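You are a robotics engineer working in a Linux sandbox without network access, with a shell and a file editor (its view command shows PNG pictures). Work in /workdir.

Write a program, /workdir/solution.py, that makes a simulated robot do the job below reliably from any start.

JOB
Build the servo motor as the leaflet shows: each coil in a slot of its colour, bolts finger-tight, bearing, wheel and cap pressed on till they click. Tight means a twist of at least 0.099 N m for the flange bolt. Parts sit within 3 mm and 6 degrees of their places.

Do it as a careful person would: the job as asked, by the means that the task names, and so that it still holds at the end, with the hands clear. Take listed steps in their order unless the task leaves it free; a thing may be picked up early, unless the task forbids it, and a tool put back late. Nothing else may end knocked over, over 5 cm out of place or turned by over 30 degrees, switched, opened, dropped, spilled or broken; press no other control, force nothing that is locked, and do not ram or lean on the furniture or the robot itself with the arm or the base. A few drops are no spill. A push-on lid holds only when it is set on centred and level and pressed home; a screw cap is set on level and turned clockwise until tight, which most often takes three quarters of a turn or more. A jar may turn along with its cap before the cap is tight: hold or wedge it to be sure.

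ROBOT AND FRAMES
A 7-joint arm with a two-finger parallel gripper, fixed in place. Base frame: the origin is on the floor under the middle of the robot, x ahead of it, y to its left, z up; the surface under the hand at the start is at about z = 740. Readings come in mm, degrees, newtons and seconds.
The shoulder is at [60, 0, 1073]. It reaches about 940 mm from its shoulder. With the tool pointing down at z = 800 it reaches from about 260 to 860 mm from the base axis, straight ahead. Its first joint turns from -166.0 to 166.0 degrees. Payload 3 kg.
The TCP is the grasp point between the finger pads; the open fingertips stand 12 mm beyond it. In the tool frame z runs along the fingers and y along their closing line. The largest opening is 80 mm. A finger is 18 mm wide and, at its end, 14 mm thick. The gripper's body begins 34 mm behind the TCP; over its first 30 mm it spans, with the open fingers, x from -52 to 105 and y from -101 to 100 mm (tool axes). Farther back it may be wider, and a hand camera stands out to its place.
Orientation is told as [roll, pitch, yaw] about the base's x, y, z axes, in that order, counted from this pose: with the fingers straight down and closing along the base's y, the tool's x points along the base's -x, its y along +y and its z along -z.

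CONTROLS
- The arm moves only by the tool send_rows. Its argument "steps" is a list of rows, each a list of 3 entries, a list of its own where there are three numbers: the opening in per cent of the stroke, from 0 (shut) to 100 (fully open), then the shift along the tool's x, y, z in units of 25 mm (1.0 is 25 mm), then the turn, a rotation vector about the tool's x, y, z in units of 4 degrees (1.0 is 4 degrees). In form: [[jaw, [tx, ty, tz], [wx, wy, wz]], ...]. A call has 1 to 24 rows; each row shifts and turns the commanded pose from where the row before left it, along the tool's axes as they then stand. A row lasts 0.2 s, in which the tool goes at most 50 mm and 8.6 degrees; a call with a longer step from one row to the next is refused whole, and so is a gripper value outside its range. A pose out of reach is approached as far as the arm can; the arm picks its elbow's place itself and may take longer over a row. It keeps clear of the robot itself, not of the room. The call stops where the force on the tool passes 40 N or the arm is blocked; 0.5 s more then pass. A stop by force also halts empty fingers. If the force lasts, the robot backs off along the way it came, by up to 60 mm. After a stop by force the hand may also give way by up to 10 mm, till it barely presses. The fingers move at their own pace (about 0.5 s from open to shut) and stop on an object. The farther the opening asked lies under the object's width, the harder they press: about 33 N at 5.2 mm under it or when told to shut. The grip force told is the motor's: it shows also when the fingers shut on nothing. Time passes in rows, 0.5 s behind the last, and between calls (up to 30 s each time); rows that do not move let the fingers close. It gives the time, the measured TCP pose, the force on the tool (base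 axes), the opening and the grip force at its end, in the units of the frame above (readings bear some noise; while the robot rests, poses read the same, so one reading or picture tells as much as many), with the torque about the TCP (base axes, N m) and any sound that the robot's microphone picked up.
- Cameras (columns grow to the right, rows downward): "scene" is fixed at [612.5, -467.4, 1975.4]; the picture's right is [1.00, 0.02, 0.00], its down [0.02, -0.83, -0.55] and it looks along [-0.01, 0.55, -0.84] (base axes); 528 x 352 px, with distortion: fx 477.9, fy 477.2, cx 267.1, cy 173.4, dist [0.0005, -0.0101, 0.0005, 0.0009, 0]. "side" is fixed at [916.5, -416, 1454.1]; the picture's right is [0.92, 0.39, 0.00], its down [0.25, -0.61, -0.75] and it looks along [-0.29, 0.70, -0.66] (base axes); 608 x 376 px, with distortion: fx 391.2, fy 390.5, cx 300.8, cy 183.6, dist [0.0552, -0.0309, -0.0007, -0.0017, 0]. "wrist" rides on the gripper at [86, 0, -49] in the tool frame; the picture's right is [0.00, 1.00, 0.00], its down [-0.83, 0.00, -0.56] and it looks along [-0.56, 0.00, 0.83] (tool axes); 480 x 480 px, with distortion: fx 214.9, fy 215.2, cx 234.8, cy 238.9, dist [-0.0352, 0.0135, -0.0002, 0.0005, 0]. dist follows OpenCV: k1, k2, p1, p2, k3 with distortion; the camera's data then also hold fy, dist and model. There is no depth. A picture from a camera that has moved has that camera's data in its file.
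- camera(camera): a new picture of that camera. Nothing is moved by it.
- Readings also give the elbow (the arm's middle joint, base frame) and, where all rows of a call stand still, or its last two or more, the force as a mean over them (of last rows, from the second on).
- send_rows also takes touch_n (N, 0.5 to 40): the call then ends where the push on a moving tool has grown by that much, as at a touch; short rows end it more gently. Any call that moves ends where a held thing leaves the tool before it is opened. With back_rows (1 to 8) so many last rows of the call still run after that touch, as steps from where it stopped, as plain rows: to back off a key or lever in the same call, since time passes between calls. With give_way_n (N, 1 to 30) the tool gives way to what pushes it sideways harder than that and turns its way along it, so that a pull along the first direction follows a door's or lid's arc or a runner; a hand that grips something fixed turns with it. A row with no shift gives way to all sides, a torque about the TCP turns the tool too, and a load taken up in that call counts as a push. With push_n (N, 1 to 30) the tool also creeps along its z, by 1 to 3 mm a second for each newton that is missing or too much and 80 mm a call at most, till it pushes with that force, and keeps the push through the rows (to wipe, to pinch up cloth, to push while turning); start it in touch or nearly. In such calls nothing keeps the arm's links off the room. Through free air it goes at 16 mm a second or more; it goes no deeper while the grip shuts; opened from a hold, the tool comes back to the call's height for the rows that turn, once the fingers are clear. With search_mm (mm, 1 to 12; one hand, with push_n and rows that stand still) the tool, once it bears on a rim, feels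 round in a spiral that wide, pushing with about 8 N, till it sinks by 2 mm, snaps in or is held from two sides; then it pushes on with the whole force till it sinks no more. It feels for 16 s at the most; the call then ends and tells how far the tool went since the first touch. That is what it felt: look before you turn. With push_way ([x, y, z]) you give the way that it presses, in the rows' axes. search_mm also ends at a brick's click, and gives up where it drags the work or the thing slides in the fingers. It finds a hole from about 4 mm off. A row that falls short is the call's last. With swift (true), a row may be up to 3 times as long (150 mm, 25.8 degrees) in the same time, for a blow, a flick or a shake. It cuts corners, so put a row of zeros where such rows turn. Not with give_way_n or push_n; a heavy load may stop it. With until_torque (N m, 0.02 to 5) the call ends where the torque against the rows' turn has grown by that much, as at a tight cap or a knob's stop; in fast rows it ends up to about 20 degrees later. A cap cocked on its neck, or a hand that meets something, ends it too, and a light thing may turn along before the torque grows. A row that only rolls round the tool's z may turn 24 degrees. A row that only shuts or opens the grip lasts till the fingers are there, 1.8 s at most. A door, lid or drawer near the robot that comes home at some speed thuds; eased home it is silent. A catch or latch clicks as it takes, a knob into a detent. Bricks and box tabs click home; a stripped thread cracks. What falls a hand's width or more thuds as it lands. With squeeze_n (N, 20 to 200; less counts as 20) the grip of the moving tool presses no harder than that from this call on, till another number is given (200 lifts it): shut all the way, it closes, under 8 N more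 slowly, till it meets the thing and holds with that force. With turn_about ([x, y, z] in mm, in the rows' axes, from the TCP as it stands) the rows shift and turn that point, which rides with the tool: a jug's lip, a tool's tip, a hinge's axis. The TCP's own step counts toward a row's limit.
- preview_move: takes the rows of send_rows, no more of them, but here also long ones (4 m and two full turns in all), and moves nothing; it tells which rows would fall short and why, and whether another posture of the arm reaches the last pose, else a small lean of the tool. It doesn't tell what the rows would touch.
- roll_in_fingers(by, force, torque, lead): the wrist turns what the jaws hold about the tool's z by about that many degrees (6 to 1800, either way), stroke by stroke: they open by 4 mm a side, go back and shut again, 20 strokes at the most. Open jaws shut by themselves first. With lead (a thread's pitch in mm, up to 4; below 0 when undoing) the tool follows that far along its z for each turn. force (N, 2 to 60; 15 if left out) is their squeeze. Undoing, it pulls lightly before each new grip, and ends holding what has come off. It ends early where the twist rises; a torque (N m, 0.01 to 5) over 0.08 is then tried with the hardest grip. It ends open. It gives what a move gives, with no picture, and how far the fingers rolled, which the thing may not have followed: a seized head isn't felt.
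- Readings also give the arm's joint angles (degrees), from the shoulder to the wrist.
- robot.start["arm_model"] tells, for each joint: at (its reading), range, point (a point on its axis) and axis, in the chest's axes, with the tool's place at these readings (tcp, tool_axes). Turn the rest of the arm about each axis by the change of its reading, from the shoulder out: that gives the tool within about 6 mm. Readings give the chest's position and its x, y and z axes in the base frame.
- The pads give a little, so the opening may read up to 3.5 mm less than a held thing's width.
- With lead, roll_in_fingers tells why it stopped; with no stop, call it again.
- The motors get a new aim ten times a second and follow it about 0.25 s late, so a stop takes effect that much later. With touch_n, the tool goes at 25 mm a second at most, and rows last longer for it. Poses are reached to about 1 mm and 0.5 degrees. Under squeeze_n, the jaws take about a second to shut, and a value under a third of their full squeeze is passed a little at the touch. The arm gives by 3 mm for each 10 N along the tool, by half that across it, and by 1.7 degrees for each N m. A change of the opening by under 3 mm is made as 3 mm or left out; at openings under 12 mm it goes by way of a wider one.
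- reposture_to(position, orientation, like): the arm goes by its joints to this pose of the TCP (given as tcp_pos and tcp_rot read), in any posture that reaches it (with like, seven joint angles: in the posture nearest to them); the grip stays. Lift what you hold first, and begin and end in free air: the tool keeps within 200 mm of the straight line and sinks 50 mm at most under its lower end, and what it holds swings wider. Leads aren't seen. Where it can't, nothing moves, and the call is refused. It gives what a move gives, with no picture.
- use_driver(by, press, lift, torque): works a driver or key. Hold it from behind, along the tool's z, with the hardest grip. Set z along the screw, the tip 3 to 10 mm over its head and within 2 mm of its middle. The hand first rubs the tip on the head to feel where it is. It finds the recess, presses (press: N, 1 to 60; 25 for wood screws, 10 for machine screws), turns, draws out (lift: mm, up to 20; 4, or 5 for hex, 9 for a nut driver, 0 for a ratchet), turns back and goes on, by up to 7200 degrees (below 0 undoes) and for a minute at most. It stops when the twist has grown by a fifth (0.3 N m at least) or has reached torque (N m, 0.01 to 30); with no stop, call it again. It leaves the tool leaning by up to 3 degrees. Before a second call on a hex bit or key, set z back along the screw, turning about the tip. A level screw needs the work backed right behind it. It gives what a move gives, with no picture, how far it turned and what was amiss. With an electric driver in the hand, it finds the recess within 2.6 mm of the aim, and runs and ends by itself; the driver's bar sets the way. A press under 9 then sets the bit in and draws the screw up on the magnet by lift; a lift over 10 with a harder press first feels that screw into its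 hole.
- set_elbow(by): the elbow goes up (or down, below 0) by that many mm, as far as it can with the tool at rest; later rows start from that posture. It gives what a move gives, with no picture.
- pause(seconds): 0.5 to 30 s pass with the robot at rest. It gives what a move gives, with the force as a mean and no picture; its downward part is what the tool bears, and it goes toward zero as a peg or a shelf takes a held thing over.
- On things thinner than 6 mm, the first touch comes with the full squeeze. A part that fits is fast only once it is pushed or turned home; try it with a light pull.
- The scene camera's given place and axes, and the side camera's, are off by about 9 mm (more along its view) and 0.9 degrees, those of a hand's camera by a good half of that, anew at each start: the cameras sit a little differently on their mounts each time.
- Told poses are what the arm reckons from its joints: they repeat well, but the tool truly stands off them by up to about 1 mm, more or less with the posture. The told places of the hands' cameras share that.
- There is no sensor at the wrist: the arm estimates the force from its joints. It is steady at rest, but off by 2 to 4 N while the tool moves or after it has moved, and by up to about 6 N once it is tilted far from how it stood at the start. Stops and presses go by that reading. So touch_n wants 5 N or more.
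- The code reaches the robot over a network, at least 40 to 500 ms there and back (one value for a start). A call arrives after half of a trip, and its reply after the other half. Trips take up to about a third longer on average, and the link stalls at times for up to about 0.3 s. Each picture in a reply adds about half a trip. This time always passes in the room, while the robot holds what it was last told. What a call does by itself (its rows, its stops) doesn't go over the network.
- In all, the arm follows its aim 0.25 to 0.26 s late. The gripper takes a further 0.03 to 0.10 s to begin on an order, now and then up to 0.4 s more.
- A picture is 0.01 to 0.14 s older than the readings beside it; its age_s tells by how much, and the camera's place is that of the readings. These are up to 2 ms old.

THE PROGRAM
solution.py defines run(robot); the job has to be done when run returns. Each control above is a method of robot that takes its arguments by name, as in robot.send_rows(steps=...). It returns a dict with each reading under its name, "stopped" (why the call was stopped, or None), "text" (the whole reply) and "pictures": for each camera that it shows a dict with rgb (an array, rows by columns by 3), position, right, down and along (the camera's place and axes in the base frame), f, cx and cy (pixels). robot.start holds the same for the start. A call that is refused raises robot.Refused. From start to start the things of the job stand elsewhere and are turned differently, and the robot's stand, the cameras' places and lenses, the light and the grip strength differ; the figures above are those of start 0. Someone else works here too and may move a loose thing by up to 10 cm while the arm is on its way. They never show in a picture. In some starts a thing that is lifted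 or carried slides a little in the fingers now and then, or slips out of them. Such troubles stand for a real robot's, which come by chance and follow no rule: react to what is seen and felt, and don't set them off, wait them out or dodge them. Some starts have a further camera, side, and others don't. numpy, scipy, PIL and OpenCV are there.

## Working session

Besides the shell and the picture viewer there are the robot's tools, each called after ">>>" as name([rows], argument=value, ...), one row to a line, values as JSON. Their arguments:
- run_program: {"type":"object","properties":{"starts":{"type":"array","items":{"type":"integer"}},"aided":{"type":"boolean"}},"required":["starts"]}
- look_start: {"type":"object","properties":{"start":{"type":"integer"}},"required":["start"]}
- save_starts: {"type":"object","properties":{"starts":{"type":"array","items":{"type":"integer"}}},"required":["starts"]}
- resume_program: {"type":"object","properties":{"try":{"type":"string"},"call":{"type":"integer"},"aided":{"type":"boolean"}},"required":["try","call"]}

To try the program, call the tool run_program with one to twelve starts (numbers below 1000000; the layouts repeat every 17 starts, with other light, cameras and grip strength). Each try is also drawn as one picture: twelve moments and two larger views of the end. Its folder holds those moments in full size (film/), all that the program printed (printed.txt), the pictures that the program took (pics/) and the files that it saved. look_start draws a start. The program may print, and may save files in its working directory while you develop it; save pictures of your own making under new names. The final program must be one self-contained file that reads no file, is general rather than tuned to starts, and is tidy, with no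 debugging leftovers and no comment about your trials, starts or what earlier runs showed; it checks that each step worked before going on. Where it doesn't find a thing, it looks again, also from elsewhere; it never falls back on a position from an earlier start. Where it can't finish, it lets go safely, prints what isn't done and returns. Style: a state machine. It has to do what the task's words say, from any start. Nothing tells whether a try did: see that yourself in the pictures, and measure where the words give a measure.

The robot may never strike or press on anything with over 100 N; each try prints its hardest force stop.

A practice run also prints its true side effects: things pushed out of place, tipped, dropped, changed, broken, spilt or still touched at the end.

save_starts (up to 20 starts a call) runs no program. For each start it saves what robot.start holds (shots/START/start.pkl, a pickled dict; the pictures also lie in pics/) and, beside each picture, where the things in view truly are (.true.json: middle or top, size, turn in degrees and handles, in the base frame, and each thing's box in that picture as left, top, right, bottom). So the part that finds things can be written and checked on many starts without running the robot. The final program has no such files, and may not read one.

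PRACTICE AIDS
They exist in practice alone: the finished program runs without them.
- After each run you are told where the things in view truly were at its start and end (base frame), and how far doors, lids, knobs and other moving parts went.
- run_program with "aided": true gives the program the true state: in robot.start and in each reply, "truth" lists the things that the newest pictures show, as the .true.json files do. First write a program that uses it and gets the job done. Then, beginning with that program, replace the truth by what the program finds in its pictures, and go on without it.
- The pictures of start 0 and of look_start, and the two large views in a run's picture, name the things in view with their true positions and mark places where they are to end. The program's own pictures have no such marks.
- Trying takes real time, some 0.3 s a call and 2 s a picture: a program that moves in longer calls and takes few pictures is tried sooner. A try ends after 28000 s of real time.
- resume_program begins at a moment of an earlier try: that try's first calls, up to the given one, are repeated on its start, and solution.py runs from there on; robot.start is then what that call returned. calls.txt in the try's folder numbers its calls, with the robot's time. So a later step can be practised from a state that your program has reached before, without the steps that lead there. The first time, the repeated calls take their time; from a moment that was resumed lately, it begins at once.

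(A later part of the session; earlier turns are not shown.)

View /workdir/v/q.png

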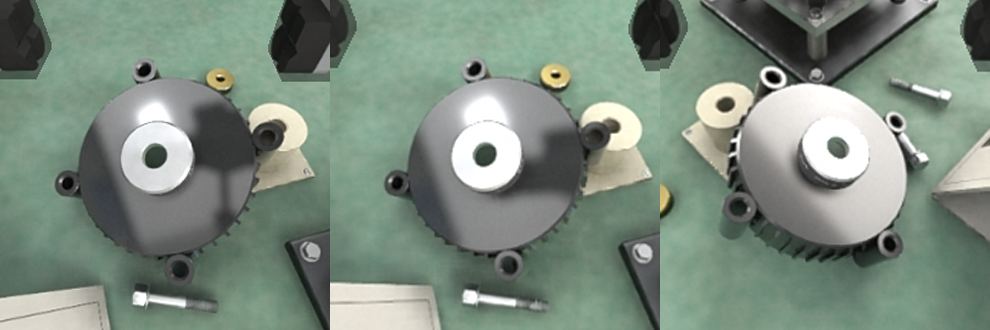

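```bash
cd /workdir && wc -l src/*.py && cmp solution.py good_024.py && echo same
```

```text
   109 src/a_base.py
    65 src/b_kin.py
   221 src/c_solids.py
    53 src/d_hand.py
    46 src/d_models.py
   113 src/e_view.py
    75 src/f_calib.py
   136 src/g_fit.py
   147 src/h_search.py
   262 src/i_world.py
    83 src/j_grips.py
   238 src/k_plan.py
    85 src/l_arm.py
   615 src/m_job.py
   102 src/z_dev.py
  2350 total
same
```

```bash
cd /workdir && cat src/i_world.py
```

```text
# ---------------------------------------------------------------------------------------------------------- the bench

def directions(count):
    """Directions spread evenly over all ways."""
    level = spread(-1, 1, 2 / count)
    return heading(137.508 * np.arange(len(level))) * np.sqrt(1 - level ** 2)[:, None] + level[:, None] * Z


def frozen(rows):
    return tuple(tuple(float(v) for v in row) for row in unit(np.array(rows, float)))


STANDING = frozen([Z])
ANYHOW = frozen(directions(110))
LEANING = frozen([(np.sin(a), 0, np.cos(a)) for a in np.radians(np.arange(15, 166, 15))])
RESTS = {HOUSING: [STANDING], TRAY: [STANDING], RACK: [STANDING], POST: [STANDING], STAND: [STANDING],
         LEAFLET: [frozen([Y])], REAR: [STANDING], RING: [STANDING, LEANING[:3]], BEARING: [STANDING, LEANING[:6]],
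         WHEEL: [STANDING, LEANING[:6]], CAP: [frozen([Z, X]), LEANING[:5]],
         ROTOR: [frozen([Z, X, (1, 0, 0.41), (1, 0, -0.36)])],
         BOLT: [frozen([(1, 0, 0.08), -Z]), frozen([(1, 0, -0.3), (1, 0, 0.4)])],
         **{coil: [frozen([Z, X, -X, (0.35, 1, 0), (0.35, -1, 0)]), ANYHOW] for coil in COILS.values()}}
"""For each model, which of its directions may point up: first as it rests by itself, then as it may lean."""
FIXTURES = {HOUSING: 1, LEAFLET: 1, TRAY: 1, RACK: 1, STAND: 1, POST: 4}
AROUND_BOLT = np.r_[grid([0], [-13, 13], spread(0, 44, 8)), grid([0], [-17, 17], [52]), grid([0], [0], [-9, 68])]
BEFORE_LEAFLET = grid([-12], [0], spread(0, 420, 10))
"""Where bare mat shows beside a bolt and the leaflet, but not beside what only looks like them."""
PLAUSIBLE = 0.25
RANGE, REACH = 1080.0, 980.0


def depth_in(mask):
    """How far each cell is from the nearest that is not in the mask."""
    return CELL * cv2.distanceTransform(np.uint8(mask), cv2.DIST_L2, cv2.DIST_MASK_PRECISE)


def overlap(thing, others):
    """The share of a thing that lies within any of the others or under the bench's top."""
    points = carry(thing.pose, thing.model.points - 1.5 * thing.model.normals)
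    return np.any([other.distance(points, 1.0) < 0 for other in others] + [points[:, 2] < TABLE - 3], 0).mean()


def is_reversed(cap, views):
    """Whether a cap's dark hollow shows at the end that was taken for its top, or its top at the other end."""
    votes = 0.0
    for view, (level, side) in itertools.product(views, ((0, -1), (CAP.height, 1))):
        rings = [carry(cap.pose, radius * heading(spread(0, 360, 10)) + level * Z) for radius in (18, 23.5)]
        facing = side * unit(view.eye - rings[1].mean(0)) @ cap.pose[:3, 2]
        if facing > 0.2 and view.covers(rings[1]).all():
            inner, rim = (np.median(sample(view.rgb, view.project(ring)[0])[:, 0]) + 1.0 for ring in rings)
            votes += side * facing * (inner / rim - 0.78)
    return votes < 0


class Bench:
    """What stands where."""

    def __init__(self, base):
        self.base, self.fixed, self.loose, self.fitted = base, [], [], []
        self.outline, self.bare, self.mistakes = None, None, []

    def the(self, model):
        return next((thing for thing in self.things() if thing.model is model), None)

    def things(self, *but):
        return [thing for thing in self.fixed + self.fitted + self.loose if thing not in but]

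    def margin(self, points):
        """How far points are inside the bench's edge."""
        return -self.outline.distance(points * [1, 1, 0])

    @staticmethod
    def ground(places, things):
        """The places, set on top of whichever of the things stands there."""
        eye = places.mean(0) + 1e5 * Z
        rays, out = unit(places * [1, 1, 0] + TABLE * Z - eye), places * [1, 1, 0] + TABLE * Z
        for thing in things:
            out[:, 2] = np.maximum(out[:, 2], eye[2] + rays[:, 2] * thing.cast(eye, rays))
        return out

    def trace_outline(self, views):
        stack = Stack(views, [], shift(self.base), (2 * RANGE, 2 * RANGE))
        green = ndimage.binary_opening(stack.shows(MAT, 0) > 64, np.ones((5, 5)))
        patches, _ = ndimage.label(depth_in(~green) < 40)
        patch = green & (patches == np.bincount(patches[green]).argmax())
        self.bare = stack.places((depth_in(patch) > 40) & np.outer(*[np.arange(len(patch)) % 8 == 0] * 2))
        mat = stack.places(patch)
        mat = mat[length(mat - self.base) < RANGE, :2].astype(np.float32)
        self.outline = Prism(cv2.approxPolyDP(cv2.convexHull(mat), 4, True)[:, 0], -1e4, 1e4, MAT)

    def stack(self, views, around):
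        """The views laid over each other above the whole bench, or else around a place and from its level up."""
        if around is not None:
            return Stack(views, self.things(), shift(around), (440, 440))
        middle, sides, angle = cv2.minAreaRect(self.outline.corners[:, :2].astype(np.float32))
        return Stack(views, self.things(), shift(*middle, TABLE) @ turn(Z, angle), np.add(sides, 80))

    def supports(self, *but):
        return self.things(self.the(LEAFLET), *but)

    def seeds(self, stack, model):
        """Places on the bench over which the model's middle might be."""
        loose = stack.shows(LOOSE, 1, 4, *[27] * (model is ROTOR)) > 110
        colour = next((c for c in COLOUR_NAMES if c in model.colours), None)
        if colour is not None:
            loose = stack.shows(colour, 2, 6, 11, 15, 18) > 100
        within = 24 if colour is not None else 30 if model is RING else 6
        places = stack.places(depth_in(~loose) < within)
        places = places[::2 if model.radius > 100 else 1]
        places = places[self.margin(places) > (-150 if model is LEAFLET else 0)]
        places = places[length(places - self.base) < (RANGE + 150 if model is LEAFLET else REACH)]
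        places = places[gaps(places + 10 * Z, [thing for thing in self.fixed if thing.model is LEAFLET], 9.0) > 3]
        places = self.ground(places, self.supports(*self.loose)) if len(places) else places
        return places[abs(places[:, 2] - stack.frame[2, 3] - 7.5) < 8.5]

    def is_borne(self, thing):
        """Whether a thing has something under it."""
        points = carry(thing.pose, thing.model.shell[::3])
        return (points - self.ground(points, self.supports(thing)))[:, 2].min() < 5

    def candidates(self, stack, views, model, count):
        """Poses of the model that the stack suggests, on the mat or on something, fitted to the views and rated."""
        seeds, others, out = self.seeds(stack, model), self.things(), []
        raised = seeds[:, 2] > stack.frame[2, 3] + 1
        grounds = [seeds[~raised]] + [seeds[raised]] * (model not in FIXTURES or model is POST)
        for (tier, ups), some in itertools.product(enumerate(RESTS[model]), grounds):
            found = stack.search(model, ups, some[::3 if ups is ANYHOW else 1]) if len(some) else []
            for thing in itertools.islice((thing for thing in found if overlap(thing, others) < 0.3), count):
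                seen = best_views(thing, views, others)
                doubt = (3, 3, 2, 10, 10, 10) if tier else (3, 3, 0.01 if model in FIXTURES else 1, 0.01, 0.01, 10)
                grope(thing, seen[:4], others, doubt)
                fit(thing, seen, others, doubt)
                thing.score = (rate(thing, seen, others) or 0) * (0.93 if tier else 1)
                if model is LEAFLET:
                    thing.score *= ramp(stack.share(MAT, carry(thing.pose, BEFORE_LEAFLET)), 0.2, 0.7)
                if model not in FIXTURES:
                    thing.score *= 0.6 + 0.4 * ramp(self.margin(thing.middle), 10, 30)
                if model is BOLT and thing.score > 0.6 * PLAUSIBLE:
                    thing.score += 0.15 * stack.share(MAT, carry(levelled(thing), AROUND_BOLT)) ** 2
                    thing.score -= 0.7 * max(rate(Thing(model, thing.pose @ shift(along * Z)), seen, others) or 0
                                             for along in (-60, 60))
                thing.score -= 0.1 * sum(model is other.model and length(thing.middle - other.middle) < 15
                                         for other in self.mistakes)
                out += [thing] * int(model in FIXTURES or self.is_borne(thing))
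        return sorted(out, key=lambda thing: -thing.score)

    def find(self, stack, views, model, wanted):
        """Adds up to so many things of a model to the bench, and tells how many."""
        found = 0
        for thing in self.candidates(stack, views, model, 4 + 2 * wanted):
            if found < wanted and thing.score > 0.9 * PLAUSIBLE and overlap(thing, self.things()) < 0.12:
                found += 1
                (self.fixed if model in FIXTURES else self.loose).append(thing)
                if model not in FIXTURES and model is not BOLT:
                    self.confirm(thing, best_views(thing, views, self.things(thing)))
        return found

    def find_fixtures(self, views):
        """Begins afresh, with the things that stay where they are."""
        self.fixed, self.loose = [], []
        self.trace_outline(views)
        stack = self.stack(views, None)
        for model, count in FIXTURES.items():
            self.find(stack, views, model, count)

    def rested(self, thing, eye):
        """The nearest pose in which a thing would rest by itself, on the same line of sight."""
        at, ground = levelled(thing), self.ground(thing.middle[None], self.supports(*self.loose))[0, 2]
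        up = max(RESTS[thing.model][0], key=lambda up: at[2, :3] @ up)
        level = shift(thing.middle) @ upright(at[:3, :3] @ up) @ shift(-thing.middle) @ at
        drop, sight = carry(level, thing.model.shell)[:, 2].min() - ground, unit(eye - thing.middle)
        return shift(-drop * sight / max(sight[2], 0.5)) @ level

    def leans(self, thing):
        move, spin = difference(levelled(thing), self.rested(thing, thing.middle + Z))
        return length(spin) > 3 or abs(move[2]) > 3

    def confirm(self, thing, views):
        """Fits a loose thing to new views, at rest and freely, and tells how well they bear it out.

        It is not likely to reach into other things, nor to lean where there is nothing to lean on.
        """
        others, model = self.things(thing), thing.model

        def trial(start, doubt, worth):
            out = Thing(model, start)
            grope(out, views, others, doubt)
            fit(out, views, others, doubt)
            out.score, points = rate(out, views, others), carry(out.pose, model.shell)
            room = gaps(points, others, 9.0).min()
            worth *= 1 - 0.5 * ramp(-min(room, points[:, 2].min() - TABLE), 1.5, 4.5)
            return worth * (out.score or 0) * (0.7 if room > 6 and self.leans(out) else 1), out

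        def at_rest(guess):
            return trial(self.rested(guess, views[-1].eye), (4, 4, 0.1, 0.1, 0.1, 8), 1.15)

        def best():
            return max(trials, key=lambda pair: pair[0])[1]

        def turned(start, axis, angle):
            return start @ shift(model.middle) @ turn(axis, angle) @ shift(-model.middle)

        if not views:
            return None
        flips = [] if thing.tilt < 8 or model in (RING, BEARING, WHEEL) else [X, Y, Z] if model.period else [X]
        starts = [thing.pose] + [turned(thing.pose, axis, 180) for axis in flips]
        trials = [trial(start, (3, 3, 3, 7, 7, 8), 0.96 if i else 1.0) for i, start in enumerate(starts)]
        trials += [at_rest(thing), at_rest(best())]
        if self.leans(best()) or (best().score or 0) < 1.5 * PLAUSIBLE:
            trials += [trial(turned(start, axis, 14), (4, 4, 4, 9, 9, 12), 0.95)
                       for start in starts for axis in (X, Y, -X, -Y)]
            trials += [at_rest(best())]
        if (best().score or 0) > 0.8 * PLAUSIBLE:
            thing.pose, thing.score = best().pose, best().score
            if model is CAP and is_reversed(thing, views):
                thing.pose = turned(thing.pose, X, 180)
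        return best().score

    def take_stock(self, views, wanted, around=None):
        """Strikes the loose things that the views do not bear out, and looks in them for all that are missing."""
        for thing in list(self.loose):
            close = [view for view in best_views(thing, views, self.things(thing), 4)
                     if length(view.eye - thing.middle) < 420]
            if len(close) > 1 and (self.confirm(thing, close) or 1) < 0.7 * PLAUSIBLE:
                self.loose.remove(thing)
        for group in ([REAR, CAP, RING, ROTOR, *COILS.values()], [BEARING, WHEEL, BOLT]):
            found = True
            while found:
                missing = wanted - Counter(thing.model for thing in self.loose)
                models = [model for model in group if missing[model]]
                stack = self.stack(views, around) if models else None
                found = sum(self.find(stack, views, model, missing[model]) for model in models)

    def openness(self, places, thing, leeway):
        """How good places on the bench are for a thing: with room all round, and within a leeway of easy reach."""
        low, high = (gaps(places + level * Z, self.things(thing), 110.0) for level in (2, 45))
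        off, margin = abs(length(places - self.base) - 530), np.minimum(self.margin(places), 220)
        return np.min([low, high, margin], 0) + 0.4 * high + 0.15 * (margin - off) - np.maximum(off - leeway, 0)

    def free_spots(self, thing, count=3):
        """Open places of bare mat, not far from a thing."""
        worth, spots = self.openness(self.bare, thing, 110) - 0.04 * length(self.bare - thing.middle), []
        for _ in range(count):
            spots.append(self.bare[worth.argmax()])
            worth[length(self.bare - spots[-1]) < 70] = -np.inf
        return np.array(spots)


def read_slots(housing, views, others):
    """The directions of the nine slots in the housing's axes, and their colours, from the marks on its rim."""
    angles = np.arange(360)
    points = carry(housing.pose, 56 * heading(angles) + 91.3 * Z)
    total, weight = np.zeros((360, 3)), np.full((360, 1), 1e-12)
    for view in views:
        pixels, depth = view.project(points)
        worth = (view.sees(points, [housing, *others]) / depth ** 3)[:, None]
        total, weight = total + worth * COLOURS[:3, sample(view.features()[0], pixels)].T, weight + worth
    marks = ndimage.uniform_filter1d(total / weight, 13, 0, mode='wrap')
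    slots = max((angles[phase::40] for phase in range(0, 40, 10)), key=lambda slots: marks[slots].max(1).sum())
    _, shares = linear_sum_assignment(np.repeat(marks[slots], 3, 1), maximize=True)
    return list(zip(slots, shares // 3))
```

```bash
cd /workdir && sed -n 1,330p src/m_job.py
```

```text
# ------------------------------------------------------------------------------------------------------------ the job

Step = namedtuple('Step', 'model level entry push clicks')
"""A part's foot is at 'level' over the bench when it is home, and clear of the motor at 'entry'."""
STEPS = ([Step(COILS[colour], 52, 116, 10, False) for colour in (RED, YELLOW, BLUE) for _ in range(3)]
         + [Step(RING, 108, 117, 8, False), Step(ROTOR, 16, 125, 10, False), Step(BEARING, 126, 160, 30, True),
            Step(REAR, 91.5, 160, 12, False)] + [Step(BOLT, 91, 133, 8, False)] * 4
         + [Step(WHEEL, 148, 161, 26, True), Step(CAP, 128.5, 160, 28, True)])
GUIDES = {BEARING: ROTOR, REAR: ROTOR, BOLT: REAR, WHEEL: REAR, CAP: REAR}
"""What a part is lined up with, where that is not the housing."""
SLOT_RADIUS, MOTOR_LEVELS = 37.7, (126, 108, 48)
BOLT_TORQUES, BOLT_LEAD, BOLT_HOME = (0.2, 0.2, 0.2, 0.2, 0.14, 0.14), 1.25, 82.5
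PATIENCE, AWKWARD = 24, 21.0
SET_DOWN = {BOLT: [[(1, 0, 0.08), (-1, 0, 0.08)]], ROTOR: [[X, -X]], CAP: [[Z], [X, -X]],
            **{coil: [[Z], [X, (0.33, 1, 0), (0.33, -1, 0)], [(-0.3, 1, 0), (-0.3, -1, 0)], [-X]]
               for coil in COILS.values()}}
"""Which directions of a part are best brought to point up when it is put down, and which will do after that."""
Target = namedtuple('Target', 'goals extras entry push home')
"""Poses to bring a part to, their costs, the level that it is lowered from, the push, and whether it is home there."""


class Trouble(Exception):
    """A move has not gone as planned."""


class Job:
    """The state machine. Each state is a method that gives the next one."""

    def __init__(self, robot):
        self.start, self.arm, self.planner = robot.start, Arm(robot), Planner(Kinematics(robot.start))
        self.bench = Bench(self.planner.kinematics.shoulder * [1, 1, 0] + TABLE * Z)
        self.steps, self.slots, self.loose_bolts = list(STEPS), [], []
        self.part = self.hold = self.plan = self.target = self.clue = self.stroke = None
        self.views, self.sight, self.seated = [], np.zeros(3), False
        self.attempts = self.rounds = self.sweeps = 0
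        self.failures, self.misses, self.mishaps = Counter(), Counter(), Counter()

    def run(self):
        """Goes from state to state. After a failed move, or pictures that nothing can be made of, it recovers."""
        state = self.survey
        while state:
            try:
                state = state()
            except (Trouble, self.arm.robot.Refused, ValueError, IndexError) as mishap:
                self.mishaps[f'{mishap} in {state.__name__}'] += 1
                state = self.recover if self.mishaps.total() < 4 * PATIENCE else self.report

    def is_spent(self):
        """Whether it is time to give up."""
        return self.attempts > PATIENCE or self.mishaps.total() > 3 * PATIENCE or self.rounds > 8 * PATIENCE

    # Moving and looking

    def others(self):
        return self.bench.things(self.part)

    def obstacles(self):
        return self.bench.things() if self.hold is None else self.others()

    def watch_load(self):
        if self.hold is not None:
            self.part.pose = self.arm.pose @ self.hold
            if self.arm.opening <= self.plan.grip.width - 5:
                raise Trouble(f'{self.part.model.name} dropped')

    def travel(self, stop):
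        arm = self.arm
        load = np.zeros((0, 3)) if self.hold is None else carry(self.hold, self.part.model.shell[::12])
        for _ in range(4):
            postures, poses = self.planner.route(arm.joints, arm.pose, stop, arm.opening, load, self.obstacles())
            arm.follow(poses[1:])
            self.watch_load()
            if 'force' in arm.stopped:
                raise Trouble('knock')
            move, spin = difference(poses, arm.pose)
            planned = postures[np.argmin(length(move) + 6 * length(spin))]
            if abs(arm.joints - planned).max() > (25 if arm.is_at(stop.pose, 8) else 8):
                self.change_posture(planned)
            if arm.is_at(stop.pose, 8):
                return
        self.planner.dead_ends.append(stop.joints)
        raise Trouble('pose not reached')

    def change_posture(self, joints):
        """Brings the arm into another posture by small steps; high up, where that swings the hand about."""
        arm, forward = self.arm, self.planner.kinematics.forward
        swing = length(forward(np.linspace(arm.joints, joints, 9))[0][:, :3, 3] - arm.pose[:3, 3]).max()
        if swing > 45 and arm.pose[2, 3] < TABLE + 280:
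            joints = self.planner.raised(joints, TABLE + 300 - arm.pose[2, 3])
            arm.move(shift(forward(joints[None])[0][0, :3, 3] - arm.pose[:3, 3]) @ arm.pose)
        here = arm.pose
        for like in np.linspace(arm.joints, joints, int(abs(arm.joints - joints).max() / 33) + 2)[1:]:
            arm.reposture(here, like)
            self.watch_load()
            if 'force' in arm.stopped:
                raise Trouble('knock')

    def beside(self, stop, tool):
        """The stop at another pose of the tool, near a known one."""
        return stop._replace(pose=tool, joints=self.planner.kinematics.solve(tool[None], stop.joints, False)[0][0])

    def look_at(self, points, things, distance, count=1, eyes=()):
        """New views of the points from different sides."""
        views = []
        for _ in range(count):
            stop = self.planner.viewpoint(points, self.bench.things(), things, self.arm.joints, distance,
                                          [*eyes, *(view.eye for view in views)])
            if stop:
                self.arm.jaw = 100.0
                self.travel(stop)
                views.append(self.arm.look())
        return views

    def look_at_thing(self, thing, count=1, eyes=()):
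        points = carry(thing.pose, thing.model.shell[::len(thing.model.shell) // 30])
        return self.look_at(points, self.bench.things(thing), 125 + thing.model.radius, count, eyes)

    def look_around(self, place):
        points = place * [1, 1, 0] + 100 * heading(spread(0, 360, 30)) + (TABLE + 10) * Z
        return self.look_at(points, self.bench.things(), 260, 4)

    def look_at_motor(self, count):
        housing = self.bench.the(HOUSING)
        return self.look_at(carry(housing.pose, 56 * heading(spread(0, 360, 20)) + 96 * Z), [housing], 200, count)

    def look_for(self, model, clue, widely=False):
        """Looks for missing parts around a clue, all over the bench, or both; and for those of a model on the motor."""
        bench, motor, widely = self.bench, self.bench.the(HOUSING).pose[:3, 3], widely or clue is None
        clue = None if clue is None else clue * [1, 1, 0] + TABLE * Z
        views = ([] if clue is None else self.look_around(clue)) + (self.sweep() if widely else [])
        bench.take_stock(views, self.wanted(), None if widely else clue)
        views = []
        for level in MOTOR_LEVELS * int(widely or length(clue - motor) < 130):
            if self.missing(model):
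                views = views or self.look_at_motor(4)
                bench.find(bench.stack(views, motor + level * Z), views, model, 1)
        if widely and self.missing(model):
            bench.mistakes.clear()

    def arc(self):
        """The bearings between which the bench lies, as the fixed camera shows it and as far as it has been traced."""
        scene, angles = View(self.start['pictures']['scene']), np.arange(-70, 111, 5.0)
        places = self.bench.base + heading(angles)[:, None] * np.arange(300, 900, 20.0)[:, None]
        mat = COLOURS[MAT, sample(shades(scene.rgb), scene.project(places)[0])] > 40
        if self.bench.outline:
            mat |= self.bench.margin(places.reshape(-1, 3)).reshape(mat.shape) > 20
        return angles[mat.mean(1) > 0.25][[0, -1]]

    def sweep(self):
        """Views of the whole bench: outward in one arc, and straight down in a wider one."""
        low, high = self.arc() + (0, 9, -9)[self.sweeps % 3]
        self.sweeps += 1
        inner = turn(Z, spread(low, high, 28)[::-1]) @ shift(390, 0, 275) @ DOWN
        outer = turn(Z, spread(low, high, 19)) @ shift(690, 0, 300) @ pose(np.c_[-Y, -X, -Z]) @ inverse(CAMERA_MOUNT)
        poses, views = shift(self.bench.base) @ np.concatenate([inner, outer]), []
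        self.arm.jaw = 100.0
        for tool, cost, joints in zip(poses, *self.planner.appraise(poses, 80, self.bench.things(), 10.0, False)):
            if np.isfinite(cost):
                with contextlib.suppress(Trouble):
                    self.travel(Stop(tool, joints, 80, cost))
                views.append(self.arm.look())
        return views

    def measure_in_hand(self, view):
        """Finds how the part sits in the fingers, about as expected or slid, and tells how well the view shows that."""
        model, axes, others, expected = self.part.model, self.arm.pose[:3, :3], self.others(), self.arm.pose @ self.hold
        steady, slid = Thing(model, expected), Thing(model, expected)
        fit(steady, [view], others, (1, 0.3, 1, 1, 1.5, 1), axes=axes)
        doubt = ((4, 0.4, 4, 1, 3, 1) if model is BOLT else (6, 2.5, 6, 5, 12, 3) if model in COILS.values()
                 else (6, 0.4, 6, 1.5, 12, 1.5))
        grope(slid, [view], others, doubt, axes, rounds=7)
        fit(slid, [view], others, doubt, axes=axes, prior=aligned(model, expected, slid.pose))
        steady.score, slid.score = (rate(trial, [view], others) or 0 for trial in (steady, slid))
        odds = 1.1 + 0.025 * length(slid.middle - steady.middle)
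        best = slid if slid.score > odds * steady.score + 0.05 else steady
        self.part.pose = aligned(model, best.pose, expected)
        self.hold = inverse(self.arm.pose) @ self.part.pose
        return best.score

    # Where parts go

    def seats(self):
        """The free places in the motor for the part of this step."""
        step, housing = self.steps[0], self.bench.the(HOUSING).pose
        if step.model is BOLT:
            holes = self.bench.the(REAR).pose @ shift(LUG_PLACES)
            seats = shift(holes[:, :3, 3] * [1, 1, 0] + (TABLE + step.level) * Z)
        elif step.model in COILS.values():
            angles = np.array([angle for angle, colour in self.slots if COILS[colour] is step.model], float)
            seats = housing @ turn(Z, angles) @ shift(SLOT_RADIUS, 0, step.level)
        else:
            seats = housing[None] @ shift(step.level * Z)
        taken = [thing.pose[:2, 3] for thing in self.bench.fitted if thing.model is step.model]
        return np.array([seat for seat in seats if all(length(seat[:2, 3] - place) > 12 for place in taken)])

    def home(self):
        """Where the hand takes the part of this step. A bolt is let go when it is well into its hole."""
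        step = self.steps[0]
        short = np.array([17.0, 21, 24, 27]) if step.model is BOLT else np.zeros(1)
        goals = (self.seats()[:, None] @ turns_of(step.model)).reshape(-1, 4, 4)
        return Target((shift(short[:, None] * Z)[:, None] @ goals).reshape(-1, 4, 4),
                      np.repeat(0.25 * (short - short[0]), len(goals)), TABLE + step.entry, step.push, True)

    def resting_places(self):
        """Where the part may be put down to be gripped anew, the most useful first; the more often, the more by lot."""
        model, stand = self.part.model, self.bench.the(STAND)
        spots = shift(self.bench.free_spots(self.part))[:, None] @ turn(Z, np.arange(0, 360, 30))
        if model is ROTOR and stand and (self.part.tilt > 8 or self.hold is not None):
            yield Target(stand.pose @ shift(6 * Z) @ turns_of(model), 0, TABLE + 43, 8, False)
        for group in SET_DOWN.get(model, [[Z]]):
            goals = (spots[:, :, None] @ np.array([resting(model, up) for up in group])).reshape(-1, 4, 4)
            outward = (goals[:, :3, 2] * unit((goals[:, :3, 3] - self.bench.base) * [1, 1, 0])).sum(1)
            whim = self.planner.lots.uniform(0, 8 * max(self.planner.uses.total() - 1, 0), len(goals))
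            yield Target(goals, 8 * (outward - outward.min()) + whim - whim.min(), None, 0, False)

    # States

    def survey(self):
        """Looks over the bench and finds the motor, and what stands tall around it."""
        if self.sweeps == 3:
            return self.finish
        arc, self.views = self.arc(), self.sweep()
        self.arm.mount = Calibration(self.views).mount
        self.bench.find_fixtures(self.views)
        self.bench.take_stock(self.views, Counter([ROTOR]))
        return self.study if self.bench.the(HOUSING) and abs(self.arc() - arc).max() < 25 else self.survey

    def study(self):
        """Looks at the motor from all round, learns from it how the camera sits, and finds its slots and the parts."""
        bench, housing = self.bench, self.bench.the(HOUSING)
        close = self.look_at_motor(5)
        views = self.views + close
        calibration = Calibration(views)
        bench.find_fixtures(views)
        housing = bench.the(HOUSING)
        if housing is None or len(close) < 3:
            return self.survey
        housing.pose = shift(housing.pose[:3, 3]) @ turn(Z, bearing_of(housing.pose[:3, 0]))
        grope(housing, close, bench.things(housing), (4, 4, 2, 0.01, 0.01, 3), rounds=7)
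        fit(housing, close, bench.things(housing), (4, 4, 2, 0.01, 0.01, 3))
        calibration.anchor(housing, close, bench.things(housing))
        self.arm.mount = calibration.mount
        for thing in bench.things(housing):
            fit(thing, best_views(thing, views, bench.things(thing)), bench.things(thing), (3, 3, 0.01, 0.01, 0.01, 2))
        self.slots = read_slots(housing, close, bench.things(housing))
        bench.take_stock(views, self.wanted())
        return self.choose

    def wanted(self):
        return Counter(step.model for step in self.steps)

    def missing(self, model):
        return self.wanted()[model] > sum(thing.model is model for thing in self.bench.loose)

    def is_shaded(self, bolt):
        """Whether a bolt that is hard to get at is best moved now, before the motor has grown in the arm's way."""
        bench, others = self.bench, self.bench.things(bolt)
        staying = [thing for thing in others if thing in bench.fixed or thing.model in (BOLT, WHEEL, CAP)]
        bolt = Thing(BOLT, bench.rested(bolt, bolt.middle + Z))
        later = self.planner.effort(bolt, [Thing(MOTOR, bench.the(HOUSING).pose), *staying])
        return later > 0.7 * AWKWARD and self.planner.effort(bolt, others) <= later + 2

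    def choose(self):
        """Takes up the next step of the leaflet, with the handiest of its parts."""
        self.part = self.hold = None
        self.attempts, self.rounds = self.attempts + 1, self.rounds + 1
        if self.is_spent():
            return self.finish
        if self.loose_bolts and not self.wanted()[BOLT]:
            return self.tighten
        if not self.steps:
            return self.finish
        model, loose = self.steps[0].model, self.bench.loose
        early = model is RING and self.attempts < PATIENCE / 3
        parts = [thing for thing in loose
                 if early and thing.model is BOLT and not self.failures[thing] and self.is_shaded(thing)]
        parts = parts or [thing for thing in loose if thing.model is model]
        if not parts:
            return self.search
        self.part = min(parts, key=lambda thing: 500 * self.failures[thing] - 500 * thing.score
                        + length(thing.middle - self.bench.base))
        return self.inspect

    def search(self):
        """Looks for missing parts: around where one was last seen, and every so often all over the bench."""
        clue, self.clue = self.clue, None
        self.look_for(self.steps[0].model, clue, self.attempts % 3 == 0)
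        return self.choose

    def dismiss(self):
        """Notes that what was taken for a part may well be something else."""
        self.bench.mistakes.append(self.part)
        return self.lose

    def lose(self):
        """Notes that the part is not where it was thought to be."""
        self.bench.loose.remove(self.part)
        self.clue, self.part, self.hold = self.part.middle, None, None
        return self.search

    def inspect(self):
        """Takes a close look at the part."""
        self.views = self.look_at_thing(self.part, 1 if self.part.tilt < 8 else 2)
        if (self.bench.confirm(self.part, self.views) or 0) < 0.8 * PLAUSIBLE:
            return self.dismiss
        return self.prepare

    def prepare(self):
        """Plans to take the part to the motor, or else to where it can be gripped better, or to clear its way."""
        part, others, wanted = self.part, self.others(), self.part.model is self.steps[0].model
        unsure = part.model is BOLT and self.bench.leans(part) and self.attempts < PATIENCE / 3
        self.plan = None
        for target in [self.home()] * int(wanted and not unsure) + list(self.resting_places()):
            plan = self.planner.plan(part, *target[:2], others, target.home)
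            if plan and (not self.plan or plan.cost - plan.place.cost + 8 < self.plan.cost - self.plan.place.cost):
                self.plan, self.target = plan, target
            if plan and (not target.home or plan.pick.cost < 0.7 * AWKWARD):
                break
        effort = self.plan and max(self.plan.pick.cost + 6 * self.misses[part.model], self.plan.grip.cost - 5)
        if (not self.plan or (effort > AWKWARD and self.attempts % 3)) and part.middle[2] < TABLE + 29.5:
            self.stroke = self.planner.rake(part, self.bench, -20 if self.failures[part] and not self.plan else 10)
            if self.stroke:
                return self.rake
        if self.plan:
            return self.approach
        self.failures[part] += 1
        neighbours = [thing for thing in self.bench.loose if thing.model is not part.model
                      and length(thing.middle - part.middle) < thing.model.radius + 100]
```

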